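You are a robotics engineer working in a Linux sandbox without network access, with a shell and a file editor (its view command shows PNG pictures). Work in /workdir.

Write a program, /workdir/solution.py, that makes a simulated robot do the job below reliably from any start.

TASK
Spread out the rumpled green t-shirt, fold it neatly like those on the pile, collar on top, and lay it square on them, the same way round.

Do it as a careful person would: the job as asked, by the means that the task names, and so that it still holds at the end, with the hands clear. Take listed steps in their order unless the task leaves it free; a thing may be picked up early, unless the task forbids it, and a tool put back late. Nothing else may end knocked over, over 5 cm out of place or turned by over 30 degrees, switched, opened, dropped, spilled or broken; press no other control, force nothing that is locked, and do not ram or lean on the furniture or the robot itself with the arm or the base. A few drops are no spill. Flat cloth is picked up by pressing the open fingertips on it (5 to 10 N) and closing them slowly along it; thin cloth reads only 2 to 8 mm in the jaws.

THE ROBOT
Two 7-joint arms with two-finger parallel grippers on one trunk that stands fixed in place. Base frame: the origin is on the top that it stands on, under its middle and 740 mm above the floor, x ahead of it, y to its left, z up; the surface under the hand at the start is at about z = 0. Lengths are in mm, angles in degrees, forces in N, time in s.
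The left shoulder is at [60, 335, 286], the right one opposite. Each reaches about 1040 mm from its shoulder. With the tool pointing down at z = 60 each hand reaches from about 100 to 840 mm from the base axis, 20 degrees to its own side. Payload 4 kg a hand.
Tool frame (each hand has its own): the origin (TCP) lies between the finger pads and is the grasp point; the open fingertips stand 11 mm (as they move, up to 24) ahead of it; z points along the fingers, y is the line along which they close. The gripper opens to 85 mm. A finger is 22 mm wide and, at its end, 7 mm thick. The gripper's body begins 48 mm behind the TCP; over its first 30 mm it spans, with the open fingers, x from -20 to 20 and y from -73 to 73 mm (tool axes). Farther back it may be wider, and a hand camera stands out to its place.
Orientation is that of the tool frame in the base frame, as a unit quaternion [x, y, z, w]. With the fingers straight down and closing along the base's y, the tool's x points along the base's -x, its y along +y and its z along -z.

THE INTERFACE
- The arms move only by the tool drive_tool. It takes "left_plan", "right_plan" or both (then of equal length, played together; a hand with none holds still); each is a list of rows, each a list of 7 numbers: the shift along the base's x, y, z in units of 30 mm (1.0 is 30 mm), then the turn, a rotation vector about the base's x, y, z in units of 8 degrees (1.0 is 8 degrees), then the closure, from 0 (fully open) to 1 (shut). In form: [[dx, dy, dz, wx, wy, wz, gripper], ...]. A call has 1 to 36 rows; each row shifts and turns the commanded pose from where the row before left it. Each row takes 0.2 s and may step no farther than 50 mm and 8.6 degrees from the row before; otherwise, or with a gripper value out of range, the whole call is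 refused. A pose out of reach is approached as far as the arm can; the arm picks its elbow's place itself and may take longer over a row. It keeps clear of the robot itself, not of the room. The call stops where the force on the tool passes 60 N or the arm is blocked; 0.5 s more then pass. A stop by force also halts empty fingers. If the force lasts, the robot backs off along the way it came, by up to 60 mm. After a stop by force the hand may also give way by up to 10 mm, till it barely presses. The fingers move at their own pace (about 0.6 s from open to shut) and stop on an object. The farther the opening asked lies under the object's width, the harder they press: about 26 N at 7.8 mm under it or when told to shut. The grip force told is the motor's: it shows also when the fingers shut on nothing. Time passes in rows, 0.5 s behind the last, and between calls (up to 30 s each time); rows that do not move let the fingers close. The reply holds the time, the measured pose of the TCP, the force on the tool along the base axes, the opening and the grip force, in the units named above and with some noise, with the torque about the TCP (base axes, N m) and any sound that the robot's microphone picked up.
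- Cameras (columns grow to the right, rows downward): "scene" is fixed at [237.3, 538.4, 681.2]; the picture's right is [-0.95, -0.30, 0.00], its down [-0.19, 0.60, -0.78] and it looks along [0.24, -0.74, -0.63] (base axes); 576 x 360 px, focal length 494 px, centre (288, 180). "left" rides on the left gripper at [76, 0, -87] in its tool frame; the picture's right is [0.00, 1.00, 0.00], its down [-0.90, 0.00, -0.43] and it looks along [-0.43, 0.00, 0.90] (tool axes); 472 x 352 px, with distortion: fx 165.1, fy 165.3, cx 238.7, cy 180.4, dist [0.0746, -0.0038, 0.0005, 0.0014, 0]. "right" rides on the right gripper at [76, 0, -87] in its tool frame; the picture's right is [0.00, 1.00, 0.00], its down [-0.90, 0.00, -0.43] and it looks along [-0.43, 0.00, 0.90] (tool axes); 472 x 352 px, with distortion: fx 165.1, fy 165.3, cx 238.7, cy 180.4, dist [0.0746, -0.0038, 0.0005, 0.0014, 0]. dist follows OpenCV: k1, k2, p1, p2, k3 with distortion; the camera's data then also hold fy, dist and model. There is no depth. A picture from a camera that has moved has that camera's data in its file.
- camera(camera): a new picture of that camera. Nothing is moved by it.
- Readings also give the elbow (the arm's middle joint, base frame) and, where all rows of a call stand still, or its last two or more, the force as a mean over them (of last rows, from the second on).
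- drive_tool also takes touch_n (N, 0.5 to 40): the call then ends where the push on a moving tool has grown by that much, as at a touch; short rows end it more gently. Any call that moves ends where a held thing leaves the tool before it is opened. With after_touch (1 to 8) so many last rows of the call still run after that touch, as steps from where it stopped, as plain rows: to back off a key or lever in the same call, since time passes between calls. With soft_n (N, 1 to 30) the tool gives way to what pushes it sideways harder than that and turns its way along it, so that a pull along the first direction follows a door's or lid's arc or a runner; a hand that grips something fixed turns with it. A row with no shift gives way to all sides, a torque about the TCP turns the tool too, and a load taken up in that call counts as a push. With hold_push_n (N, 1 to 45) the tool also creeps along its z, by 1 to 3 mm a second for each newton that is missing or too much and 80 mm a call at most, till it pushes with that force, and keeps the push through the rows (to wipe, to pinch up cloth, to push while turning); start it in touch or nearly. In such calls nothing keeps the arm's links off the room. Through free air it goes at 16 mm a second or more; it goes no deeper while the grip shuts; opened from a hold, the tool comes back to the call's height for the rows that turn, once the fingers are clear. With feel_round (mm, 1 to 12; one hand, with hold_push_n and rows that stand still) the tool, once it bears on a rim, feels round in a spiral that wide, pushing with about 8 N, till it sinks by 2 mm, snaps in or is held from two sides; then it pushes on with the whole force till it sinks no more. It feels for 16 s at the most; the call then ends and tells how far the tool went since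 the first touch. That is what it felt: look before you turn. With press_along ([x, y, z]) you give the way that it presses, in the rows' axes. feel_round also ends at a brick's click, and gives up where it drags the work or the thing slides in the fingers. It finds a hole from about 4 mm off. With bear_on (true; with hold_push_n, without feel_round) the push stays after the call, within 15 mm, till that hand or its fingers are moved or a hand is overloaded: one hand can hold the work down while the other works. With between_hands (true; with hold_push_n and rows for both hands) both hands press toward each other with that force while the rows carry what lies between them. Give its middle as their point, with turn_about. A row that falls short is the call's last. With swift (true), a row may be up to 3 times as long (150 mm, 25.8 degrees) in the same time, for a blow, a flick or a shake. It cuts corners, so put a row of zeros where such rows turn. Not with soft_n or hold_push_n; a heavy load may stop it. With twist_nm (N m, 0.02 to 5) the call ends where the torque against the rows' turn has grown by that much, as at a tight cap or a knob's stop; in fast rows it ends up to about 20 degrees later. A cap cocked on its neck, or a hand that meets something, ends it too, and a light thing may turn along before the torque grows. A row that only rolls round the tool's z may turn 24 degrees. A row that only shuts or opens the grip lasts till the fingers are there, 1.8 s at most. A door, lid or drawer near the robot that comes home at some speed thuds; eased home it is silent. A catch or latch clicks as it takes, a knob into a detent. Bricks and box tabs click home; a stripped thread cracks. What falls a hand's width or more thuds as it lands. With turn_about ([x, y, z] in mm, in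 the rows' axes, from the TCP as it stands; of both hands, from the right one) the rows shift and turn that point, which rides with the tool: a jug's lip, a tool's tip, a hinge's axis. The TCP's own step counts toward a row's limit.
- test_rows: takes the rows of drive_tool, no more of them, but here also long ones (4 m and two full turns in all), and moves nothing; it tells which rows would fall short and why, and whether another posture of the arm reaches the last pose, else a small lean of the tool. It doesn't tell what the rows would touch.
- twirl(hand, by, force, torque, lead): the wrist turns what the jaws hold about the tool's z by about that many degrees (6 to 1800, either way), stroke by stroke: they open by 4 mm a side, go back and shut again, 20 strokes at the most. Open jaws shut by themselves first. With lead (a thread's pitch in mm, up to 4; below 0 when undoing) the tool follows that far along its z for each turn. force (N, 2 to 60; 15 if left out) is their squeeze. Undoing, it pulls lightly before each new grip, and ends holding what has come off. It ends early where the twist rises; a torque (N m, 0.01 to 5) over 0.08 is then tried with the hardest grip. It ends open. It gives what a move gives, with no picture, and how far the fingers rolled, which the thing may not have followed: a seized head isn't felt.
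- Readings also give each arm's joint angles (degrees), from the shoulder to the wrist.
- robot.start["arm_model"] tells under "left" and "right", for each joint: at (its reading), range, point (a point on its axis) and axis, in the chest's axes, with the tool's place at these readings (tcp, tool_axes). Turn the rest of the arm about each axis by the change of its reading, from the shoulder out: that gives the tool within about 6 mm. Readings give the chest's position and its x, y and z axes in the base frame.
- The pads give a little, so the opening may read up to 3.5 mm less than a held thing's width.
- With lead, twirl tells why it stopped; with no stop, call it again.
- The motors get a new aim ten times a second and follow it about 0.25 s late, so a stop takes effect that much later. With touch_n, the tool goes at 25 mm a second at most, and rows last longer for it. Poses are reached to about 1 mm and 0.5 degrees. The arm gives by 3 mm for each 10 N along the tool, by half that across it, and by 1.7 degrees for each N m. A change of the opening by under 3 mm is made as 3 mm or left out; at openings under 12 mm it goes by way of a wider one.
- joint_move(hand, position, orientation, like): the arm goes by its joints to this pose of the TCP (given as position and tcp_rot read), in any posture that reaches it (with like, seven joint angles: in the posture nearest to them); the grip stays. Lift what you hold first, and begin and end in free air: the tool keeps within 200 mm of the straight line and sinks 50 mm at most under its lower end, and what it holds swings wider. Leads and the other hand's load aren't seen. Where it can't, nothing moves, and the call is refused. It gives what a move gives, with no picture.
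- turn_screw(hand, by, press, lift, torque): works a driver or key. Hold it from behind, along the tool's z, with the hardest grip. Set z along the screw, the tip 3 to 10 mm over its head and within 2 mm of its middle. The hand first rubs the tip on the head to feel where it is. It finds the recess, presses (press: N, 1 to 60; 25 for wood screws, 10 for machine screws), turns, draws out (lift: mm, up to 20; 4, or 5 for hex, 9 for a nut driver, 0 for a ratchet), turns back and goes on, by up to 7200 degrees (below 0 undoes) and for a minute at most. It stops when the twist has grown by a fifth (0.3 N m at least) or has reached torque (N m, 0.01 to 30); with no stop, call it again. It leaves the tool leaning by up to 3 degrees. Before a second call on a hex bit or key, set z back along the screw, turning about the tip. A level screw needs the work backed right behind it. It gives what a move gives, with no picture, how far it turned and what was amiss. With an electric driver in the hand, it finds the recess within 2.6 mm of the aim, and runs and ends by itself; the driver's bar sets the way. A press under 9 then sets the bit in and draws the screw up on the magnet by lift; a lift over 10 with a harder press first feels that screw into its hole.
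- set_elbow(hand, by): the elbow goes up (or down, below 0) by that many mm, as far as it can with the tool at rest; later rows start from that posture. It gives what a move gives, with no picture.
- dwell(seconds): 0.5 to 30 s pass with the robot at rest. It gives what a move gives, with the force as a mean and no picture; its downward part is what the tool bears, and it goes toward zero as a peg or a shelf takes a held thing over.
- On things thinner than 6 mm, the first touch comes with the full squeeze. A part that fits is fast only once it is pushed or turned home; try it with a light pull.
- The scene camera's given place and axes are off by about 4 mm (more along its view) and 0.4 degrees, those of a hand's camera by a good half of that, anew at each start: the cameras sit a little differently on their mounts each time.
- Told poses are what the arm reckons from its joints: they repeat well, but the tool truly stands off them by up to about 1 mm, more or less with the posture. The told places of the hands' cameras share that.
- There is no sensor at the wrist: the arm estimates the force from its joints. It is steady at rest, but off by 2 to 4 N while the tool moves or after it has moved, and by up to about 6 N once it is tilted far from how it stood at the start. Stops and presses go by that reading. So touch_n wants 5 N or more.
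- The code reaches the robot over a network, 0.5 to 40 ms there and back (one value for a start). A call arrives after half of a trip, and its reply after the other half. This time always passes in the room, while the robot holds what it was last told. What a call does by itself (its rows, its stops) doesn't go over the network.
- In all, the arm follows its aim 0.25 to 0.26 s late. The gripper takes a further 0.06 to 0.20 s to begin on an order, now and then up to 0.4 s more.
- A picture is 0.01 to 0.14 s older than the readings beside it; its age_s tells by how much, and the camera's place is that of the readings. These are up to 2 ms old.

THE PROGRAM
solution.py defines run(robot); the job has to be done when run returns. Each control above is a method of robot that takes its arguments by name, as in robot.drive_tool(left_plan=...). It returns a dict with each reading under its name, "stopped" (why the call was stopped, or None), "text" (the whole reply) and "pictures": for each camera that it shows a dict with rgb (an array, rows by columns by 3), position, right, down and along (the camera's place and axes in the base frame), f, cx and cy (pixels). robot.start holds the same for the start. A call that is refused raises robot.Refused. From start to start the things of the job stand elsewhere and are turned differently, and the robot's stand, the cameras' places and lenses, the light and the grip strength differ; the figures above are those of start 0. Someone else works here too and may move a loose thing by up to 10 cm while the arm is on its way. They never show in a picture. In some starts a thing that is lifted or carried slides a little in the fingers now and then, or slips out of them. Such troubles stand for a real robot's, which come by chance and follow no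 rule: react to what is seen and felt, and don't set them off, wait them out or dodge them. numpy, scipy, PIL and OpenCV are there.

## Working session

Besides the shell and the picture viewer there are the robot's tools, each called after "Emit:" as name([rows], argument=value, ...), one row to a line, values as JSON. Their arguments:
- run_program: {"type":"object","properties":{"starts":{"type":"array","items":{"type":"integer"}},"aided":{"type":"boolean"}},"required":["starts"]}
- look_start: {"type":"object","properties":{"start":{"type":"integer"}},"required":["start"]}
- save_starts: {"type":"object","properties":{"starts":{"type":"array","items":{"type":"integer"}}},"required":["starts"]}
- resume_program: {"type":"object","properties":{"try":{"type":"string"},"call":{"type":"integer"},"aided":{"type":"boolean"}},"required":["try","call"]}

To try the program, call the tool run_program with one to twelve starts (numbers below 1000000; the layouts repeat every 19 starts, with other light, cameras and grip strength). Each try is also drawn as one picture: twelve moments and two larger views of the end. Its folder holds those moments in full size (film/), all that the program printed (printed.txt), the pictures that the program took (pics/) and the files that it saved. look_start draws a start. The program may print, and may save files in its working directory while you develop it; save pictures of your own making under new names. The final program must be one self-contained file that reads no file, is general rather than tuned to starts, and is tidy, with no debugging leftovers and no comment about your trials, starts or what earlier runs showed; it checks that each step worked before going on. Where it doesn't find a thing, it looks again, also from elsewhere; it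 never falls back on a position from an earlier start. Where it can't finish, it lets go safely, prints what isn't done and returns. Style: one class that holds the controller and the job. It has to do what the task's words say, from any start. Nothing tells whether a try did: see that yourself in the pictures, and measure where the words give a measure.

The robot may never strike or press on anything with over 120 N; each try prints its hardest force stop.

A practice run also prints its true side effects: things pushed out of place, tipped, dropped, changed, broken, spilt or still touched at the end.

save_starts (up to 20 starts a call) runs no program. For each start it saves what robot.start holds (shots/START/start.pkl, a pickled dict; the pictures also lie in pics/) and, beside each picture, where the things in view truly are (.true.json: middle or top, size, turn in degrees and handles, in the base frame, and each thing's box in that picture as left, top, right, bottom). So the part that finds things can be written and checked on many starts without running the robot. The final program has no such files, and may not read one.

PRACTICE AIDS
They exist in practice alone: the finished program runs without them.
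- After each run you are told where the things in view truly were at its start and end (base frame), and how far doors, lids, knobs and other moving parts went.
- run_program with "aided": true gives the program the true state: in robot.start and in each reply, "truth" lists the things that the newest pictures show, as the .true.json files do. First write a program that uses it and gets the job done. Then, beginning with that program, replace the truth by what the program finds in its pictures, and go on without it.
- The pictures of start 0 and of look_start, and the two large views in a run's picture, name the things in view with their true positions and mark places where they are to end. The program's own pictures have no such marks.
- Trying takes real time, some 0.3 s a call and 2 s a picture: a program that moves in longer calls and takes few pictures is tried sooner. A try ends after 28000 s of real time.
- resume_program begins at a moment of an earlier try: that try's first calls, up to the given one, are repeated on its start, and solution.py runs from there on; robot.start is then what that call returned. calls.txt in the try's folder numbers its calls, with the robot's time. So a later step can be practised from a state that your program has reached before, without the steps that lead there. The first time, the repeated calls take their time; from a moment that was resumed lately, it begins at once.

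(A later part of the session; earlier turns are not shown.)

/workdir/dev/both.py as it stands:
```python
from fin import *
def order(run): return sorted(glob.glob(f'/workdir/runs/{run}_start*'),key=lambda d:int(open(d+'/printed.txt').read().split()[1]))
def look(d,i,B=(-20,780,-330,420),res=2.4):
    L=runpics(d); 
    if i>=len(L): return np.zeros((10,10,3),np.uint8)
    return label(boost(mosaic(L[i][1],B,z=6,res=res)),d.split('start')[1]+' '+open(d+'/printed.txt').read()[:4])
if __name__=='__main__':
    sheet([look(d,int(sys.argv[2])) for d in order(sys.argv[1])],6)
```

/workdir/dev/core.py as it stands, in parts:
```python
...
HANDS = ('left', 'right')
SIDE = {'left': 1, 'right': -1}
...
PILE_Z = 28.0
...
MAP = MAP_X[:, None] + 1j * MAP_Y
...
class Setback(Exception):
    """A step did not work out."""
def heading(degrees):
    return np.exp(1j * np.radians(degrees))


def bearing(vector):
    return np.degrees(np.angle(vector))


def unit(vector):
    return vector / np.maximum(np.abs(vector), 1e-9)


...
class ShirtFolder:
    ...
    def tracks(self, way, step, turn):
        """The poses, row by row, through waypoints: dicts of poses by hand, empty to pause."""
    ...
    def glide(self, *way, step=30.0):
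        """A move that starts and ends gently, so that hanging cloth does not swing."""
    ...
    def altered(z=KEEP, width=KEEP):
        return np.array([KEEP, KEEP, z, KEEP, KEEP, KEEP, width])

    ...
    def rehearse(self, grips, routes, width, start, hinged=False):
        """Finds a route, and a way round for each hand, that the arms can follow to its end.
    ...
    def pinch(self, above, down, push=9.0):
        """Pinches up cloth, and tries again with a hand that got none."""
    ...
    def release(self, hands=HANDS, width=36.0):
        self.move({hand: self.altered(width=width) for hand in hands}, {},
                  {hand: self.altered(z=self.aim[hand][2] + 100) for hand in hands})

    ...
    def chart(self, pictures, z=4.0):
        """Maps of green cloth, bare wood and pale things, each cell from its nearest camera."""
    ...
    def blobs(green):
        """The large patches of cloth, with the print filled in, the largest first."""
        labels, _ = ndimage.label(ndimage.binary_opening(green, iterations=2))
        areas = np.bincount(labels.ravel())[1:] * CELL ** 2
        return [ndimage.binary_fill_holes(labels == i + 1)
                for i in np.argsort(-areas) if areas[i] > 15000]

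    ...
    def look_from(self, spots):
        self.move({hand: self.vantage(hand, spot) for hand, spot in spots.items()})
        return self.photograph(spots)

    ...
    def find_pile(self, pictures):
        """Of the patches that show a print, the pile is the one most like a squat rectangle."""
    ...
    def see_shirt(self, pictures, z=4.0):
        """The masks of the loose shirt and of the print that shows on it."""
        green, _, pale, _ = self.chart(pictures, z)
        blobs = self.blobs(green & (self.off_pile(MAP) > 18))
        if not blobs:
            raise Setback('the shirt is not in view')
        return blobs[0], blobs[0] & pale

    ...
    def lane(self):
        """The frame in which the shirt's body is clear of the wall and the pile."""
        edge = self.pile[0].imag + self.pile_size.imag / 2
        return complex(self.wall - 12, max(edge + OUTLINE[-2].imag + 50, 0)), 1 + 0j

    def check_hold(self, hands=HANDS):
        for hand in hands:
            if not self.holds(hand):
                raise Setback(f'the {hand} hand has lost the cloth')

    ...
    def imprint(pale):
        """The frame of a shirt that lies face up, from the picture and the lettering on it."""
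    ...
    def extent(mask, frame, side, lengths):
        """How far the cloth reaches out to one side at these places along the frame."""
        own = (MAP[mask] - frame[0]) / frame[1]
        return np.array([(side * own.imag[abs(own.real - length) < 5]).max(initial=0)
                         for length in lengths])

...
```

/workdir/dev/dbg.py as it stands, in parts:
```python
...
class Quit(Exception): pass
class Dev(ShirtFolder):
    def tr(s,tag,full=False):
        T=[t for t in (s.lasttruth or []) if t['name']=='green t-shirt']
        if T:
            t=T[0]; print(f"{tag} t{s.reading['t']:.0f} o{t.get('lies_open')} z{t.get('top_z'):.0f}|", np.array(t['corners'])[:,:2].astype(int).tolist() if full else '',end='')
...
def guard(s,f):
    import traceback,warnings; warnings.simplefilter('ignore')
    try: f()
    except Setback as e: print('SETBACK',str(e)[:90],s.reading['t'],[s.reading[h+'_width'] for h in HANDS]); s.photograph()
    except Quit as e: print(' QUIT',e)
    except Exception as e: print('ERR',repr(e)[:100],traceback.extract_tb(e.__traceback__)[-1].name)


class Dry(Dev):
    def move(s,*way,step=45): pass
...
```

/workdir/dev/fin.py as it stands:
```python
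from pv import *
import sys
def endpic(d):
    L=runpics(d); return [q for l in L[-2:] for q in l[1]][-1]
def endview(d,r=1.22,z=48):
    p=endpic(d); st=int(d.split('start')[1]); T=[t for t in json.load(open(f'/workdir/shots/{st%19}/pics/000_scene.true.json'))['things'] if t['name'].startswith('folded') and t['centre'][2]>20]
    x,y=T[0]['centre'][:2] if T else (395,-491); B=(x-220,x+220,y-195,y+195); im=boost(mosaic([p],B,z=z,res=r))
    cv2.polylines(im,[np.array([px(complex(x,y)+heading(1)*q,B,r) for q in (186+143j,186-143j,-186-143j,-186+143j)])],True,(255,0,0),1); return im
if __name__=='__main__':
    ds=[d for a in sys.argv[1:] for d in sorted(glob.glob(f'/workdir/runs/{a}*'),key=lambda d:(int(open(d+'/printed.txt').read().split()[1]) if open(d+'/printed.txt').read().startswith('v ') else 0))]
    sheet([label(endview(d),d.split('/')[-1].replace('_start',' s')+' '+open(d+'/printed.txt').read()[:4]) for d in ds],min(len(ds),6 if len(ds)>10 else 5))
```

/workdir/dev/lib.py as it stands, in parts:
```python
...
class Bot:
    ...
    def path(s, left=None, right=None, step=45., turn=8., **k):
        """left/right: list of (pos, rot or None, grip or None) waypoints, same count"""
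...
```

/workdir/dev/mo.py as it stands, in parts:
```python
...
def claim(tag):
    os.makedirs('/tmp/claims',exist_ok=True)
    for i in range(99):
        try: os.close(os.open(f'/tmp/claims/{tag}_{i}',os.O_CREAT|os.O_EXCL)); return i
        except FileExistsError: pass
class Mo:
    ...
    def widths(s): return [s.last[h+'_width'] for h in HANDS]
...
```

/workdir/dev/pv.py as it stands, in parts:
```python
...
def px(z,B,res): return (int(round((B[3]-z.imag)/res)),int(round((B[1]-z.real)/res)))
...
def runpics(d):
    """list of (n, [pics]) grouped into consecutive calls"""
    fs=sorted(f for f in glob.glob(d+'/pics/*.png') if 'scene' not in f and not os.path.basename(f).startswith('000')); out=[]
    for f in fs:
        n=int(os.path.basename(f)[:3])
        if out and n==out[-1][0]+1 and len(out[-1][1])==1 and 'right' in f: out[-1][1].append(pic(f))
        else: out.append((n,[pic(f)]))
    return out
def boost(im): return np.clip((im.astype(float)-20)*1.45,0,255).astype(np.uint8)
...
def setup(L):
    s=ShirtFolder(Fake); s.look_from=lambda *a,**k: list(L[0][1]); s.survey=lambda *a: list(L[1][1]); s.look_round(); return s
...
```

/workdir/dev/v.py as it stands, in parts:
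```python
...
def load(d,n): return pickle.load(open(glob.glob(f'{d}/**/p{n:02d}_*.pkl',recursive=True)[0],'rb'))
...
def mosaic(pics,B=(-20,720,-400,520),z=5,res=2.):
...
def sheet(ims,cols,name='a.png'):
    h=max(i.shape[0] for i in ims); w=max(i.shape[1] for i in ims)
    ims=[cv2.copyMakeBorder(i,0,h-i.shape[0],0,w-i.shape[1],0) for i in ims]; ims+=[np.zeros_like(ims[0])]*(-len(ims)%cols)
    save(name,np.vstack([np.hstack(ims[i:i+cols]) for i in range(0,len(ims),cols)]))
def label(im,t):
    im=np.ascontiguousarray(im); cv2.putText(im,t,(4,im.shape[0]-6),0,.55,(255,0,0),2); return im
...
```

```bash
cd /workdir/dev; diff core_037.py core_038.py | grep '^>' | head -120; cat exp_m.py | head -70
```

```text
>     widths = (136, 132)
>     rise = 222
>     inward = 197
>     extra = 15
>     def middle_line(self, mask, pale, lengths):
>         """The frame of a shirt with folded sides, running midway between them."""
>         return frame[0] + frame[1] * 1j * offset, frame[1] * unit(complex(1, slope))
> 
>     def abreast(self, middle, axis, across, z, turn=0, leans=(12j, -12j)):
>         """A stop for both hands, either side of a middle."""
>         return {hand: (middle + 1j * axis * SIDE[hand] * across, z, turn, lean)
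>                 for hand, lean in zip(HANDS, leans)}
> 
>     def take_across(self, middle, axis, across, routes, width, leans=(12j, -12j), start=36, push=9):
>         grips = {hand: (middle + 1j * axis * SIDE[hand] * across, 1j * axis, lean)
>                  for hand, lean in zip(HANDS, leans)}
>         way = self.rehearse(grips, routes, width, start)
>         self.pinch(*way[:2], push)
>         return way[2:]
> 
>     def fold_half(self, frame, length, rise, across=106):
>         """Lifts the strip by a line across it, so that its end hangs, and lays it back."""
>         origin, axis = frame
>         fold = origin - axis * length
>         route = [self.abreast(fold + axis * ahead, axis, across + 4, z) for ahead, z in (
>             (15, 65), (rise - 25, 26 + rise), (35, 80), (-6, 44))]
>         way = self.take_across(fold, axis, across, [route], 48)
>         self.move(*way[:2], {}, {}, *way[2:], step=30)
>         self.check_hold()
>         self.release()
> 
>     def roll_over(self, frame, length, size, down=75, across=106):
>         origin, axis = frame
>         grip = origin - axis * down
>         up, last = length - down, size - down
>         back = up + (up - last)
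>         route = [self.abreast(grip - axis * ahead, axis, across + 4, z) for ahead, z in (
>             (15, 65), (up - 30, 10 + up), (back, 15 + last), (back - 0.55 * last, 30 + 0.5 * last),
>             (back - last, 46))]
>         way = self.take_across(grip, axis, across, [route], 44)
>         self.move(*way, step=30)
>         self.check_hold()
>         self.release()
> 
>     def stack(self, down=80, width=55, across=108, push=10):
>         """Lifts the folded shirt by its shoulders and lays it on the pile."""
>         pictures = self.look_from({'left': complex(425, self.lane()[0].imag + 80),
>                                    'right': complex(425, self.pile[0].imag)})
>         self.find_pile(pictures)
>         mask, pale = self.see_shirt(pictures, 16.0)
>         origin, axis = self.middle_line(mask, pale, np.arange(-320, -100, 10))
>         cells = (MAP[mask] - origin) / axis
>         size = -np.percentile(cells.real, 1)
>         self.note({0: 'half'}, (origin, axis), mask)
>         centre, toward = self.pile
>         turn, hang = bearing(toward / axis), size - down
>         grip, near = origin - axis * down, centre + toward * (4 - size / 2)
>         high = PILE_Z + hang + 65
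>         stops = ((grip - axis * 20, 75), (grip - axis * hang * 0.75, 26 + hang * 0.85),
>                  (grip - axis * hang * 0.9, high), (near - toward * 15, high),
>                  (near - toward * 15, high - 45), (near + toward * hang * 0.52, PILE_Z + 40 + hang / 2),
>                  (near + toward * (hang - 6), PILE_Z + 54))
>         leans = (35j, -8j)
>         routes = [[self.abreast(spot, toward, across + 4, z, turn, (leans[0] + back, leans[1]))
>                    for spot, z in stops] for back in (0, 15, 30)]
>         way = self.take_across(grip, axis, across, routes, width, leans, 42, push)
>         self.move(*way[:4], {}, {}, {}, step=30)
>         self.move(*way[4:], step=30)
>         self.release(width=34)
>                     self.finish(self.middle_line(mask, pale, np.arange(-480, -100, 10)))
>     def note(self, states, frame, mask=None):
import sys; sys.path.insert(0,'/workdir/dev')
from dbg import *
def run(robot):
    v=claim('m'); s=Dev(robot); print('v',v,end=' ')
    c,z,a=[(141,1,85),(141,1,75),(146,0,75),(146,1,92),(141,2,85),(141,0,66)][v//2]
    s.widths=(c-4,c); s.across=a; s.extra=15; s.slant=[42,30][v%2]
    s.rise,s.inward=[(215,190),(120,135),(150,150)][z]
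    def job():
        r=s.job(); s.tr(f' end{int(r)}',True)
    guard(s,job)
```

```bash
cd /workdir/dev; python fin.py 043; for d in $(ls -d ../runs/043_start*); do head -c 420 $d/printed.txt | tr '\n' ' ' | sed 's/.*W \[/W [/' | cut -c1-60; echo " $d" $(head -c 4 $d/printed.txt); done
```

```text
W [268 260 268] a 100 p 6.5 6.8 end0 t151 o0.32 z83| [[483, 
 ../runs/043_start266 v 6
W [245 245 248] a 96 p 7.0 8.1 end0 t148 o0.32 z83| [[554, -
 ../runs/043_start267 v 4
W [270 272 274] a 110 p 8.3 6.5 end0 t201 o0.33 z87| [[548, 
 ../runs/043_start268 v 7
W [288 288 294] a 110 p 6.1 3.5 end0 t208 o0.37 z76| [[444, 
 ../runs/043_start269 v 1
W [236 244 258] a 100 p 4.3 6.5 end0 t149 o0.34 z79| [[520, 
 ../runs/043_start272 v 0
v 8  uu t6 o0.39 z62|  p 1.2 3.2 p 2.4 st265>462  so t49 o0.
 ../runs/043_start273 v 8
W [288 290 288] a 106 p 4.6 4.6 end0 t190 o0.36 z78| [[536, 
 ../runs/043_start274 v 5
W [297 290 274] a 116 p 6.8 3.5 end0 t199 o0.37 z93| [[222, 
 ../runs/043_start276 v 9
v 11  uu t6 o0.39 z62|  p 3.2 3.2 st277>467  so t42 o0.84 z3
 ../runs/043_start278 v 11
v 10  uu t5 o0.39 z62|  p 7.3 8.4 st268>304  SB: a hand has 
 ../runs/043_start279 v 10
W [222 228 244] a 102 p 4.9 8.7 end0 t163 o0.32 z81| [[535, 
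 ../runs/043_start280 v 2
W [278 286 292] a 116 p 7.1 6.8 end0 t197 o0.34 z78| [[523, 
 ../runs/043_start281 v 3
```

View /workdir/dev/a.png

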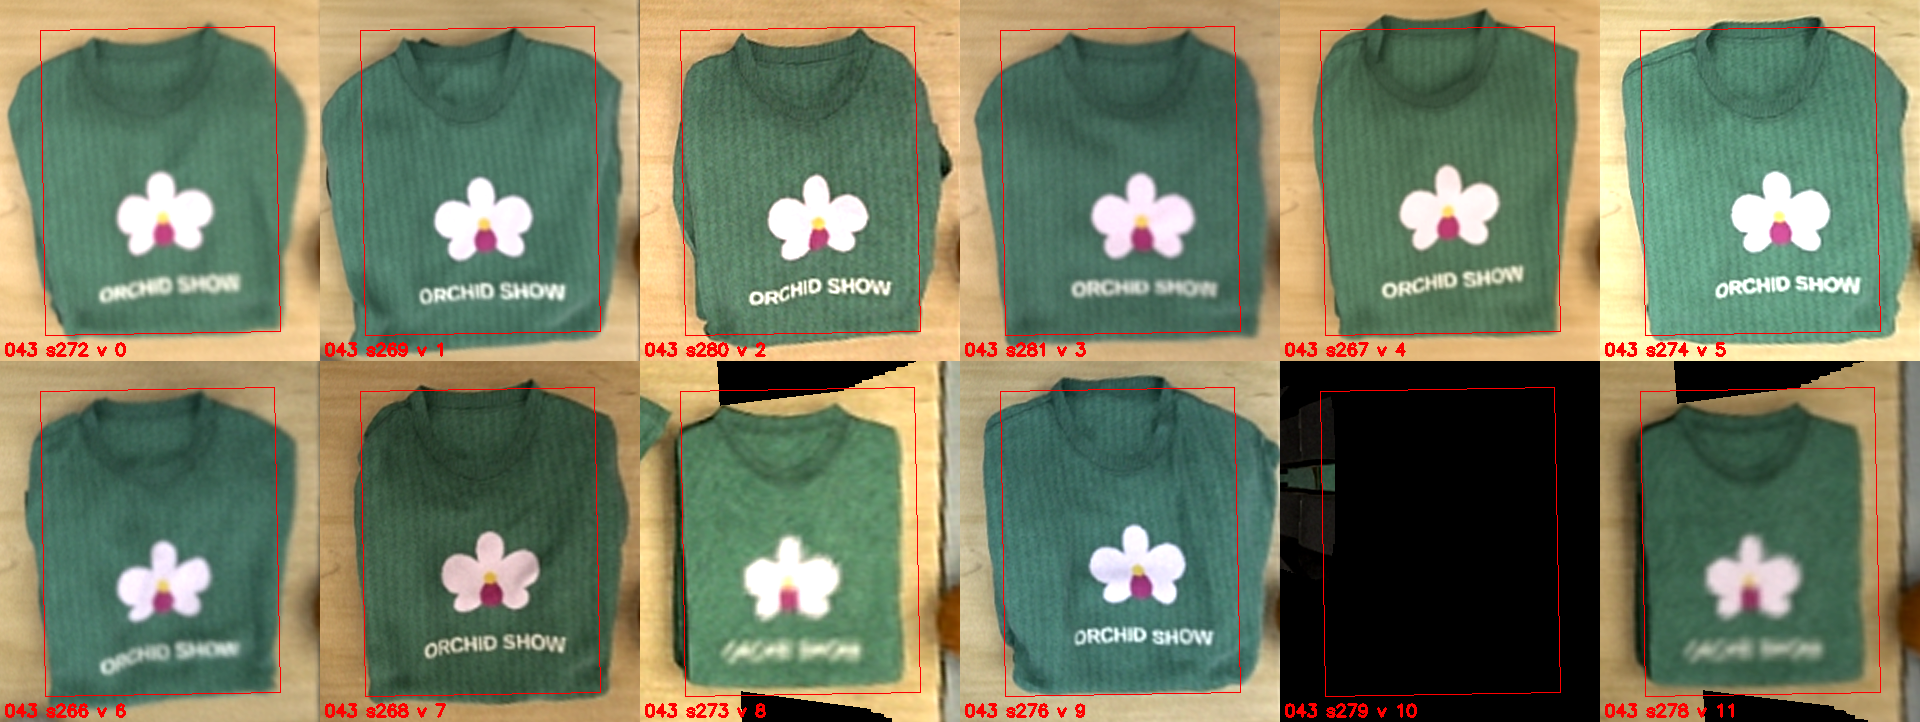

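```bash
cd /workdir/dev
cat > exp_q.py <<'E'
import sys; sys.path.insert(0,'/workdir/dev')
from dbg import *
class X(Dev):
    beta=0; stop_on_trouble=False
    def fold_under(self,mask,frame,side):
        c=self.widths[0]; self.rise=385-c-26; self.inward=368-c-34
        super().fold_under(mask,frame,side)
    def views(self):
        return self.look_from({'left': complex(425, self.lane()[0].imag + 80),'right': complex(425, self.pile[0].imag)})
    def midline(self,mask,pale,lengths):
        frame = self.imprint(pale)
        if not frame: raise Setback('the print does not show')
        l,r=self.extent(mask, frame, 1, lengths),self.extent(mask, frame, -1, lengths)
        print(' W',(l+r)[[-1,-12,3]].astype(int),end='')
        slope, offset = np.polyfit(lengths, (l-r)/2, 1)
        return frame[0]+frame[1]*1j*offset, frame[1]*unit(complex(1,slope))
    def carry(self,fold,axis,across0,base,start,width,size):
        centre, toward = self.pile
        turn, high = bearing(toward / axis), PILE_Z + size + 60
        far = centre + toward * (size / 2 + 14)
        stops = ((fold + axis * 70, base+120, 0,.6), (fold + axis * 210, base+310, 0,1),
                 (complex(far.real, fold.imag), high, 0,1), (far, high, 0,1),
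                 (far - toward * 10, high - 30, 0,1), (centre + toward * 6, PILE_Z + 32 + size / 2, 0.7,.7),
                 (centre - toward * (size / 2 - 16), PILE_Z + 48, 1,0))
        more={'left':8,'right':1}
        for slant,across,hinged in ((45,across0,True),(38,across0,True),(45,across0,False),(30,across0,False),(42,across0+8,False),(42,110,False)):
            leans = {'left': 1j * slant, 'right': -8j}
            grips = {hand: (fold + 1j * axis * side * (across+more[hand]), 1j * axis, leans[hand]) for hand, side in SIDE.items()}
            routes = [[{hand: (spot + 1j * toward * side * (across + more[hand] + 4-(8*tw if self.beta else 0)), z, turn-side*self.beta*tw,
                               leans[hand]*(not hinged) + back * part * (side > 0))
                        for hand, side in SIDE.items()} for spot, z, part,tw in stops]
                      for back in (0, 15, 30, 45)]
            try:
                way = self.rehearse(grips, routes, width, start, hinged); break
            except Setback:
                if across == 110: raise
        print(' a',across,slant,int(hinged),end='')
        self.pinch(*way[:2],9)
        self.glide(*way[2:5],step=40)
        if abs(way[5]['left'][1]-way[4]['left'][1])>30: self.glide(way[5],step=45)
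        else: self.move(way[5])
        self.move({hand:self.altered() for hand in HANDS},{},{})
        self.check_hold()
        self.glide(*way[6:], step=34)
        self.check_hold()
        self.release(width=30)
    def stack(self):
        pictures = self.views()
        self.find_pile(pictures)
        mask, pale = self.see_shirt(pictures, 10.0)
        origin,axis=self.midline(mask,pale,np.arange(-400, -100, 10))
        size = self.pile_size.real + 12
        self.carry(origin-axis*size,axis,self.across,0,36,55,size)
    def restack(self,across):
        pictures=self.views(); self.tr(' one')
        green,_,pale,_=self.chart(pictures,PILE_Z+20)
        mask=self.blobs(green)[0]
        origin,axis=self.midline(mask,mask&pale,np.arange(-330,-100,10))
        own=(MAP[mask]-origin)/axis
        end=np.percentile(own.real[abs(abs(own.imag)-across)<15],0.5); print(' L',int(end),end='')
        self.carry(origin+axis*(end+22),axis,across,35,76,60,self.pile_size.real+12)
    def inspect(self):
        self.stop_on_trouble=True
        self.beta=0
        self.restack(self.second)
        return super().inspect()
    def note(s,states,frame):
        super().note(states,frame)
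        if s.reading['t']>150: raise Quit('late')
def run(robot):
    v=claim('q'); s=X(robot); print('v',v,end=' ')
    c,s.across,s.second,s.beta=[(132,76,88,0),(132,84,72,0),(132,92,78,0),(139,76,90,0),(139,84,74,0),(139,92,80,0),(146,76,92,0),(146,84,96,0),(146,92,80,0),(146,100,86,0),(139,78,84,15),(132,68,80,25)][v]
    s.widths=(c,c-2); s.flap_own=complex([-62,-58][v%2],165)
    def job():
        r=s.job(); s.tr(f' end{int(r)}')
    guard(s,job)
E
cat > t.py <<'E'
from pv import *
import exp_q, dbg
class R(Fake):
    class Refused(Exception): pass
    def test_rows(s,**k): return {'text':'every row ok'}
L=runpics('/workdir/runs/043_start266'); o=setup(L); print(len(L))
s=exp_q.X(R()); s.wall,s.pile,s.pile_size=o.wall,o.pile,o.pile_size
n=[0]
def mv(*way,step=45):
    T=s.tracks(way,step,8.2); n[0]+=len(next(iter(T.values())))-1
    for h in T: s.aim[h]=T[h][-1]
    print(len(next(iter(T.values())))-1,{h:T[h][-1].astype(int).tolist() for h in T})
s.move=mv; s.squeeze=lambda *a:None; s.holds=lambda *a:True; s.reset_shoulders=lambda:None
s.views=lambda:L[-2][1]; s.across=84; s.stack(); s.views=lambda:L[-1][1]; s.restack(80)
E
python t.py; cp exp_q.py ../solution.py
```

```text
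8
 W [268 260 268] a 84 45 119 {'left': [323, 100, 36, 0, 34, 90, 55], 'right': [324, -76, 36, 0, -7, -89, 55]}
17 {'left': [538, 104, 453, 0, 34, 91, 55], 'right': [542, -80, 453, -4, -7, -88, 55]}
16 {'left': [538, -389, 453, -45, 38, 73, 55], 'right': [542, -573, 453, -12, -7, -87, 55]}
3 {'left': [538, -389, 453, -45, 38, 73, 55], 'right': [542, -573, 453, -12, -7, -87, 55]}
23 {'left': [175, -397, 76, 12, 35, 96, 55], 'right': [179, -582, 76, 0, -7, -88, 55]}
5 {'left': [175, -397, 176, 12, 35, 96, 30], 'right': [179, -582, 176, 0, -7, -88, 30]}
 W [329 297 275] L -368 a 80 45 126 {'left': [168, -405, 76, 0, 49, 90, 60], 'right': [168, -574, 76, 0, -7, -269, 60]}
21 {'left': [538, -401, 453, -28, 52, 73, 60], 'right': [542, -578, 453, -12, -7, -267, 60]}
1 {'left': [538, -393, 453, -26, 51, 74, 60], 'right': [542, -569, 453, -12, -7, -267, 60]}
3 {'left': [538, -393, 453, -26, 51, 74, 60], 'right': [542, -569, 453, -12, -7, -267, 60]}
21 {'left': [175, -401, 76, 0, 50, 92, 60], 'right': [179, -578, 76, 0, -7, -268, 60]}
5 {'left': [175, -401, 176, 0, 50, 92, 30], 'right': [179, -578, 176, 0, -7, -268, 30]}
```

```bash
cd /workdir/dev; sed -i "s/more={'left':8,'right':1}/more={'left':6,'right':1}/; s/s.reading\['t'\]>150/s.reading['t']>175/" exp_q.py; cp exp_q.py ../solution.py; grep -n "def claim" -A12 mo.py
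```

```text
8:def claim(tag):
9-    os.makedirs('/tmp/claims',exist_ok=True)
10-    for i in range(99):
11-        try: os.close(os.open(f'/tmp/claims/{tag}_{i}',os.O_CREAT|os.O_EXCL)); return i
12-        except FileExistsError: pass
13-class Mo:
14-    def __init__(s,robot,wall=695.):
15-        s.r=robot; s.last=robot.start; s.n=0; s.wall=wall; s.log=[]; s.q={}; s.t0=time.time()
16-        for h in HANDS:
17-            s.q[h]=np.array([0,0,0,0,0,0,robot.start[h+'_width'] if robot.start[h+'_width']>10 else 0.]); s.q[h][5]=0; s.sync(h,True)
18-    def sync(s,h,first=False):
19-        R=Rot.from_quat(s.last[h+'_tcp_rot']); up=-R.apply([0,0,1]); t=np.degrees(np.arccos(np.clip(up[2],-1,1)))
20-        lean=t*up[:2]/max(np.linalg.norm(up[:2]),1e-9); yaw=az(-(attitude(lean,0)*DOWN.inv()).inv().apply(R.apply([1,0,0]))[:2])
```

Emit:
run_program(starts=[282,283,284,285,286,287,288,289,290,291,292,293], aided=true)

```text
start 282: the program ran to its end; ended at 163 s after 171 calls; force stops 0; side effects: none; picture: runs/044_start282/film.png
truly, at the start (base frame, mm): green t-shirt middle [395.0, 64.0, 9.0], its own corners (two of the hem, then the upper outer ends) [[312.0, -57.0, 10.0], [473.0, -30.0, 38.0], [439.0, -216.0, 1.0], [296.0, 48.0, 7.0]], the middle of its top edge [617.0, 126.0, 2.0], 39% lying open; folded green t-shirt middle [345.0, -441.0, 29.0], turned -89.0 degrees; folded green t-shirt middle [363.0, -448.0, 9.0], turned -91.0 degrees
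truly, at the end (base frame, mm): green t-shirt middle [319.0, -436.0, 49.0], its own corners (two of the hem, then the upper outer ends) [[426.0, -315.0, 46.0], [440.0, -549.0, 42.0], [427.0, -432.0, 45.0], [434.0, -382.0, 42.0]], the middle of its top edge [522.0, -425.0, 41.0], 35% lying open; folded green t-shirt middle [345.0, -441.0, 29.0], turned -89.0 degrees; folded green t-shirt middle [363.0, -448.0, 9.0], turned -91.0 degrees
v 4  uu t6 o0.39 z62|  p 7.6 8.1 st260>463  so t47 o0.82 z42| f694+10j 2 p 5.1 oo t69 o0.88 z36| f719+42j -2 p 7.3 5.9 fo t94 o0.73 z38| f719+58j -3 p 6.8 3.2 ff t120 o0.55 z40| f714+38j -4 W [301 281 281] a 84 45 1 p 4.3 7.3 one t155 o0.35 z80|  W [332 313 297] L -372 SB: the arms cannot follow the route 154.6 [85.3, 85.3] QUIT

start 283: the program ran to its end; ended at 197 s after 84 calls; force stops 0; side effects: none; picture: runs/044_start283/film.png
truly, at the start (base frame, mm): green t-shirt middle [358.0, 30.0, 9.0], its own corners (two of the hem, then the upper outer ends) [[318.0, -111.0, 10.0], [462.0, -34.0, 38.0], [490.0, -221.0, 1.0], [270.0, -17.0, 7.0]], the middle of its top edge [549.0, 160.0, 2.0], 39% lying open; folded green t-shirt middle [395.0, -491.0, 29.0], turned -89.0 degrees; folded green t-shirt middle [413.0, -498.0, 9.0], turned -91.0 degrees
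truly, at the end (base frame, mm): green t-shirt middle [362.0, -484.0, 49.0], its own corners (two of the hem, then the upper outer ends) [[484.0, -339.0, 46.0], [480.0, -533.0, 55.0], [455.0, -512.0, 45.0], [448.0, -431.0, 48.0]], the middle of its top edge [548.0, -494.0, 41.0], 33% lying open; folded green t-shirt middle [394.0, -491.0, 29.0], turned -89.0 degrees; folded green t-shirt middle [413.0, -498.0, 9.0], turned -91.0 degrees
v 8  uu t6 o0.39 z62|  p 5.1 4.4 st260>462  so t48 o0.86 z34| f741-10j -3 p 4.0 oo t71 o0.93 z34| f741-9j -3 p 5.5 6.1 fo t100 o0.76 z33| f740+30j 0 p 5.5 5.5 ff t126 o0.58 z29| f731-1j -2 W [284 288 296] a 92 45 1 p 6.5 7.2 one t159 o0.33 z83|  W [334 322 312] L -367 a 80 45 1 p 4.8 7.2 end0 t197 o0.33 z80|

start 284: the program ran to its end; ended at 194 s after 86 calls; force stops 0; side effects: none; picture: runs/044_start284/film.png
truly, at the start (base frame, mm): green t-shirt middle [426.0, -6.0, 9.0], its own corners (two of the hem, then the upper outer ends) [[315.0, -102.0, 10.0], [477.0, -117.0, 38.0], [397.0, -288.0, 1.0], [326.0, 4.0, 7.0]], the middle of its top edge [656.0, -3.0, 2.0], 39% lying open; folded green t-shirt middle [395.0, -541.0, 29.0], turned -89.0 degrees; folded green t-shirt middle [413.0, -548.0, 9.0], turned -91.0 degrees
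truly, at the end (base frame, mm): green t-shirt middle [369.0, -535.0, 49.0], its own corners (two of the hem, then the upper outer ends) [[458.0, -446.0, 43.0], [487.0, -620.0, 49.0], [470.0, -569.0, 51.0], [484.0, -398.0, 34.0]], the middle of its top edge [552.0, -525.0, 41.0], 32% lying open; folded green t-shirt middle [394.0, -541.0, 29.0], turned -89.0 degrees; folded green t-shirt middle [413.0, -548.0, 9.0], turned -91.0 degrees
v 10  uu t6 o0.39 z62|  p 3.6 3.2 st273>466  so t46 o0.86 z39| f737+0j -1 p 2.7 oo t65 o0.93 z26| f737-0j -1 p 3.6 6.5 fo t91 o0.74 z23| f745+34j -0 p 3.2 3.2 ff t112 o0.56 z26| f732+14j -1 W [276 282 290] a 78 45 1 p 4.1 7.1 one t156 o0.31 z92|  W [294 314 302] L -368 a 84 45 1 p 4.1 8.0 end0 t194 o0.32 z77|

start 285: the program ran to its end; ended at 165 s after 171 calls; force stops 0; side effects: none; picture: runs/044_start285/film.png
truly, at the start (base frame, mm): green t-shirt middle [368.0, 57.0, 9.0], its own corners (two of the hem, then the upper outer ends) [[257.0, -39.0, 10.0], [419.0, -54.0, 38.0], [339.0, -225.0, 1.0], [268.0, 67.0, 7.0]], the middle of its top edge [598.0, 60.0, 2.0], 39% lying open
truly, at the end (base frame, mm): green t-shirt middle [323.0, -496.0, 52.0], its own corners (two of the hem, then the upper outer ends) [[447.0, -379.0, 41.0], [428.0, -549.0, 49.0], [426.0, -506.0, 46.0], [393.0, -457.0, 47.0]], the middle of its top edge [512.0, -474.0, 41.0], 31% lying open; folded green t-shirt middle [345.0, -491.0, 29.0], turned -89.0 degrees; folded green t-shirt middle [363.0, -498.0, 9.0], turned -91.0 degrees
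v 3  uu t6 o0.39 z62|  p 6.4 7.7 st270>463  so t45 o0.83 z38| f692-10j -3 p 6.1 oo t67 o0.9 z33| f704+1j -4 p 6.1 6.4 fo t93 o0.73 z37| f707+29j -2 p 7.2 6.7 ff t120 o0.54 z37| f690+7j -2 W [280 274 274] a 76 45 1 p 6.7 6.7 one t156 o0.31 z79|  W [306 290 276] L -359 SB: the arms cannot follow the route 155.6 [85.1, 85.1] QUIT

start 286: the program ran to its end; ended at 201 s after 86 calls; force stops 0; side effects: none; picture: runs/044_start286/film.png
truly, at the start (base frame, mm): green t-shirt middle [357.0, -19.0, 9.0], its own corners (two of the hem, then the upper outer ends) [[294.0, -151.0, 10.0], [449.0, -99.0, 38.0], [445.0, -288.0, 1.0], [262.0, -50.0, 7.0]], the middle of its top edge [566.0, 78.0, 2.0], 39% lying open; folded green t-shirt middle [395.0, -491.0, 29.0], turned -89.0 degrees; folded green t-shirt middle [413.0, -498.0, 9.0], turned -91.0 degrees
truly, at the end (base frame, mm): green t-shirt middle [365.0, -487.0, 49.0], its own corners (two of the hem, then the upper outer ends) [[503.0, -406.0, 45.0], [482.0, -565.0, 55.0], [476.0, -509.0, 46.0], [462.0, -458.0, 52.0]], the middle of its top edge [550.0, -472.0, 41.0], 33% lying open; folded green t-shirt middle [394.0, -491.0, 29.0], turned -89.0 degrees; folded green t-shirt middle [413.0, -497.0, 9.0], turned -91.0 degrees
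v 6  uu t5 o0.39 z62|  p 5.5 7.2 st254>463  so t49 o0.88 z35| f748-14j -1 p 2.9 oo t66 o0.92 z35| f748-14j -1 p 5.5 5.2 fo t93 o0.76 z28| f747+18j -1 p 6.4 2.3 ff t120 o0.58 z28| f735+1j -0 W [294 290 290] a 76 45 1 p 6.4 7.2 one t160 o0.32 z82|  W [319 315 293] L -367 a 92 45 1 p 8.4 7.5 end0 t200 o0.33 z83|

start 287: the program ran to its end; ended at 189 s after 85 calls; force stops 0; side effects: none; picture: runs/044_start287/film.png
truly, at the start (base frame, mm): green t-shirt middle [388.0, 4.0, 9.0], its own corners (two of the hem, then the upper outer ends) [[342.0, -135.0, 10.0], [489.0, -65.0, 38.0], [507.0, -253.0, 1.0], [298.0, -38.0, 7.0]], the middle of its top edge [585.0, 124.0, 2.0], 39% lying open; folded green t-shirt middle [395.0, -491.0, 29.0], turned -89.0 degrees; folded green t-shirt middle [413.0, -498.0, 9.0], turned -91.0 degrees
truly, at the end (base frame, mm): green t-shirt middle [366.0, -492.0, 51.0], its own corners (two of the hem, then the upper outer ends) [[471.0, -425.0, 44.0], [489.0, -533.0, 54.0], [463.0, -482.0, 50.0], [476.0, -437.0, 45.0]], the middle of its top edge [553.0, -514.0, 41.0], 31% lying open; folded green t-shirt middle [394.0, -491.0, 29.0], turned -89.0 degrees; folded green t-shirt middle [413.0, -498.0, 9.0], turned -91.0 degrees
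v 11  uu t5 o0.39 z62|  p 5.6 6.8 st267>464  so t46 o0.85 z34| f747-7j -2 p 2.0 oo t65 o0.92 z29| f751+4j -1 p 2.4 4.8 fo t91 o0.76 z31| f732-1j -3 p 5.6 3.2 ff t119 o0.56 z32| f725-21j -4 W [302 286 282] a 68 45 1 p 8.0 4.8 one t154 o0.29 z90|  W [278 286 286] L -359 a 80 45 1 p 8.4 7.6 end0 t189 o0.31 z81|

start 288: the program ran to its end; ended at 176 s after 171 calls; force stops 0; side effects: none; picture: runs/044_start288/film.png
truly, at the start (base frame, mm): green t-shirt middle [306.0, -22.0, 9.0], its own corners (two of the hem, then the upper outer ends) [[229.0, -146.0, 10.0], [388.0, -112.0, 38.0], [363.0, -299.0, 1.0], [209.0, -42.0, 7.0]], the middle of its top edge [525.0, 50.0, 2.0], 39% lying open; folded green t-shirt middle [345.0, -541.0, 29.0], turned -89.0 degrees; folded green t-shirt middle [363.0, -548.0, 9.0], turned -91.0 degrees
truly, at the end (base frame, mm): green t-shirt middle [317.0, -537.0, 51.0], its own corners (two of the hem, then the upper outer ends) [[427.0, -434.0, 43.0], [437.0, -600.0, 45.0], [426.0, -536.0, 46.0], [419.0, -480.0, 45.0]], the middle of its top edge [508.0, -529.0, 41.0], 32% lying open; folded green t-shirt middle [363.0, -548.0, 9.0], turned -91.0 degrees
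v 0  uu t7 o0.39 z63|  p 3.5 6.1 st265>463  so t48 o0.86 z37| f693-10j -2 p 2.9 oo t71 o0.92 z29| f694+3j -0 p 3.2 6.4 fo t103 o0.71 z39| f699+38j 1 p 5.2 7.2 ff t129 o0.51 z39| f690+19j 1 W [264 264 264] a 76 45 1 p 6.1 5.5 one t167 o0.32 z81|  W [314 296 282] L -370 SB: the arms cannot follow the route 166.9 [85.3, 85.3] QUIT

start 289: the program ran to its end; ended at 190 s after 92 calls; force stops 0; side effects: none; picture: runs/044_start289/film.png
truly, at the start (base frame, mm): green t-shirt middle [353.0, 100.0, 9.0], its own corners (two of the hem, then the upper outer ends) [[284.0, -29.0, 10.0], [441.0, 16.0, 38.0], [427.0, -173.0, 1.0], [257.0, 73.0, 7.0]], the middle of its top edge [567.0, 186.0, 2.0], 39% lying open; folded green t-shirt middle [395.0, -391.0, 29.0], turned -89.0 degrees
truly, at the end (base frame, mm): green t-shirt middle [458.0, -10.0, 10.0], its own corners (two of the hem, then the upper outer ends) [[538.0, 282.0, 3.0], [282.0, 262.0, 2.0], [188.0, -245.0, 6.0], [479.0, -118.0, 2.0]], the middle of its top edge [535.0, -188.0, 2.0], 61% lying open
v 5  uu t10 o0.39 z62|  p 7.5 8.4 st267>464  so t56 o0.85 z37| f750+53j 1 p 7.2 oo t81 o0.92 z35| f759+67j 0 p 7.5 6.7[]
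 SB: stopped in row 4 (left hand): the held thing left the tool; the commanded pose is now the  97.0 [0.0, 2.3] uo t103 o0.88 z30| f759+74j 1 p 7.5 7.5 st342>386  [ljoint 6, 7  9.0 2.0 ) uo t149 o0.69 z53| f781+0j -5 p 7.5 6.7 st428>461  uo t190 o0.61 z56| f531-324j -82 QUIT late

start 290: the program ran to its end; ended at 202 s after 88 calls; force stops 0; side effects: none; picture: runs/044_start290/film.png
truly, at the start (base frame, mm): green t-shirt middle [390.0, -33.0, 9.0], its own corners (two of the hem, then the upper outer ends) [[303.0, -150.0, 10.0], [465.0, -130.0, 38.0], [423.0, -314.0, 1.0], [291.0, -45.0, 7.0]], the middle of its top edge [615.0, 19.0, 2.0], 39% lying open; folded green t-shirt middle [395.0, -541.0, 29.0], turned -89.0 degrees; folded green t-shirt middle [413.0, -548.0, 9.0], turned -91.0 degrees
truly, at the end (base frame, mm): green t-shirt middle [359.0, -538.0, 49.0], its own corners (two of the hem, then the upper outer ends) [[490.0, -453.0, 47.0], [494.0, -612.0, 41.0], [449.0, -590.0, 44.0], [452.0, -510.0, 53.0]], the middle of its top edge [539.0, -526.0, 41.0], 32% lying open; folded green t-shirt middle [394.0, -541.0, 29.0], turned -89.0 degrees; folded green t-shirt middle [413.0, -548.0, 9.0], turned -91.0 degrees
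truly, parts that move: plant carton left wall turns from 90 (shut) to 0 (open) degrees: 2 at the start, 2 to 2 on the way, 2 at the end
v 7  uu t10 o0.39 z63|  p 5.3 2.8 st257>464  so t54 o0.87 z37| f750+0j -1 p 4.0 oo t77 o0.91 z31| f753+9j -0 p 2.8 3.1 fo t99 o0.73 z30| f752+35j 0 p 5.9 2.8 ff t124 o0.58 z30| f739+17j -1 W [294 294 292] a 84 45 1 p 7.8 5.9 one t165 o0.33 z73|  W [332 314 308] L -367 a 96 45 1 p 8.1 8.7 end0 t202 o0.32 z74|

start 291: the program ran to its end; ended at 206 s after 87 calls; force stops 0; side effects: none; picture: runs/044_start291/film.png
truly, at the start (base frame, mm): green t-shirt middle [377.0, 4.0, 9.0], its own corners (two of the hem, then the upper outer ends) [[340.0, -137.0, 10.0], [483.0, -58.0, 38.0], [513.0, -244.0, 1.0], [290.0, -44.0, 7.0]], the middle of its top edge [566.0, 137.0, 2.0], 39% lying open
truly, at the end (base frame, mm): green t-shirt middle [366.0, -485.0, 50.0], its own corners (two of the hem, then the upper outer ends) [[493.0, -341.0, 48.0], [483.0, -553.0, 44.0], [459.0, -533.0, 47.0], [460.0, -430.0, 45.0]], the middle of its top edge [551.0, -483.0, 41.0], 33% lying open; folded green t-shirt middle [394.0, -491.0, 29.0], turned -89.0 degrees; folded green t-shirt middle [413.0, -498.0, 9.0], turned -91.0 degrees
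truly, parts that move: plant carton left wall turns from 90 (shut) to 0 (open) degrees: 2 at the start, 2 to 2 on the way, 2 at the end
v 9  uu t6 o0.39 z62|  p 4.8 7.0 st256>461  so t53 o0.88 z31| f724+1j 1 p 4.4 oo t77 o0.93 z30| f724+1j 1 p 5.9 5.2 fo t104 o0.74 z38| f725+35j 2 p 5.2 6.3 ff t129 o0.57 z35| f719+3j 1 W [290 292 299] a 100 45 1 p 6.7 7.0 one t170 o0.34 z77|  W [336 316 308] L -365 a 86 45 1 p 6.3 6.7 end0 t206 o0.33 z76|

start 292: the program ran to its end; ended at 187 s after 86 calls; force stops 0; side effects: none; picture: runs/044_start292/film.png
truly, at the start (base frame, mm): green t-shirt middle [379.0, 38.0, 9.0], its own corners (two of the hem, then the upper outer ends) [[282.0, -72.0, 10.0], [445.0, -65.0, 38.0], [388.0, -245.0, 1.0], [279.0, 34.0, 7.0]], the middle of its top edge [607.0, 72.0, 2.0], 39% lying open; folded green t-shirt middle [395.0, -491.0, 29.0], turned -89.0 degrees; folded green t-shirt middle [413.0, -498.0, 9.0], turned -91.0 degrees
truly, at the end (base frame, mm): green t-shirt middle [361.0, -476.0, 53.0], its own corners (two of the hem, then the upper outer ends) [[469.0, -432.0, 42.0], [463.0, -605.0, 44.0], [464.0, -525.0, 51.0], [468.0, -447.0, 63.0]], the middle of its top edge [551.0, -464.0, 41.0], 32% lying open; folded green t-shirt middle [394.0, -491.0, 29.0], turned -89.0 degrees; folded green t-shirt middle [413.0, -497.0, 9.0], turned -91.0 degrees
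v 2  uu t6 o0.39 z62|  p 3.5 3.2 st267>465  so t44 o0.85 z28| f743-8j -1 p 2.4 oo t61 o0.93 z28| f743-6j -1 p 3.2 3.2 fo t83 o0.73 z24| f732+33j 1 p 2.4 3.2 ff t106 o0.52 z40| f728-2j -2 W [264 260 264] a 92 45 1 p 5.1 8.4 one t147 o0.32 z83|  W [324 306 282] L -358 a 78 45 1 p 8.1 4.1 end1 t187 o0.32 z77|

start 293: the program ran to its end; ended at 166 s after 75 calls; force stops 0; side effects: none; picture: runs/044_start293/film.png
truly, at the start (base frame, mm): green t-shirt middle [356.0, 41.0, 9.0], its own corners (two of the hem, then the upper outer ends) [[294.0, -92.0, 10.0], [449.0, -38.0, 38.0], [446.0, -227.0, 1.0], [261.0, 9.0, 7.0]], the middle of its top edge [564.0, 140.0, 2.0], 39% lying open; folded green t-shirt middle [395.0, -491.0, 29.0], turned -89.0 degrees; folded green t-shirt middle [413.0, -498.0, 9.0], turned -91.0 degrees
truly, at the end (base frame, mm): green t-shirt middle [362.0, -495.0, 52.0], its own corners (two of the hem, then the upper outer ends) [[509.0, -395.0, 43.0], [483.0, -554.0, 47.0], [459.0, -515.0, 46.0], [450.0, -488.0, 54.0]], the middle of its top edge [541.0, -487.0, 41.0], 30% lying open; folded green t-shirt middle [394.0, -491.0, 29.0], turned -89.0 degrees; folded green t-shirt middle [413.0, -498.0, 9.0], turned -91.0 degrees
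v 1  uu t6 o0.39 z63|  p 2.4 3.2 st258>464  oo t45 o0.89 z29| f731+2j 1 p 3.2 2.9 fo t69 o0.72 z23| f725+45j 3 p 2.9 3.5 ff t91 o0.52 z30| f717+17j 1 W [260 260 262] a 84 45 1 p 4.5 7.2 one t125 o0.31 z78|  W [319 306 280] L -359 a 72 45 1 p 4.8 7.2 end1 t166 o0.3 z87|
```

```bash
cd /workdir/dev; cat > two.py <<'E'
from fin import *
from both import order
def view(d,p,r=1.22,z=48):
    st=int(d.split('start')[1]); T=[t for t in json.load(open(f'/workdir/shots/{st%19}/pics/000_scene.true.json'))['things'] if t['name'].startswith('folded') and t['centre'][2]>20]
    x,y=T[0]['centre'][:2] if T else (setup(runpics(d)).pile[0].real-12,setup(runpics(d)).pile[0].imag); B=(x-220,x+220,y-195,y+195); im=boost(mosaic([p],B,z=z,res=r))
    cv2.polylines(im,[np.array([px(complex(x,y)+heading(1)*q,B,r) for q in (186+143j,186-143j,-186-143j,-186+143j)])],True,(255,0,0),1); return im
if __name__=='__main__':
    ims=[]
    for d in order(sys.argv[1]):
        t=open(d+'/printed.txt').read(); L=runpics(d)
        if ' one ' not in t: continue
        A=re.findall(r' a (\d+)',t); i=-2 if (' end' in t or 'QUIT' in t) else -1
        ims.append(label(view(d,L[i][1][-1]),t[:4]+' a'+A[0]))
        if ' end' in t and len(sys.argv)>2: ims.append(label(view(d,L[-1][1][-1]),t[:4]+' 2nd a'+A[1]))
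    sheet(ims,6)
E
python two.py 044 2
```

```text
(no output)
```

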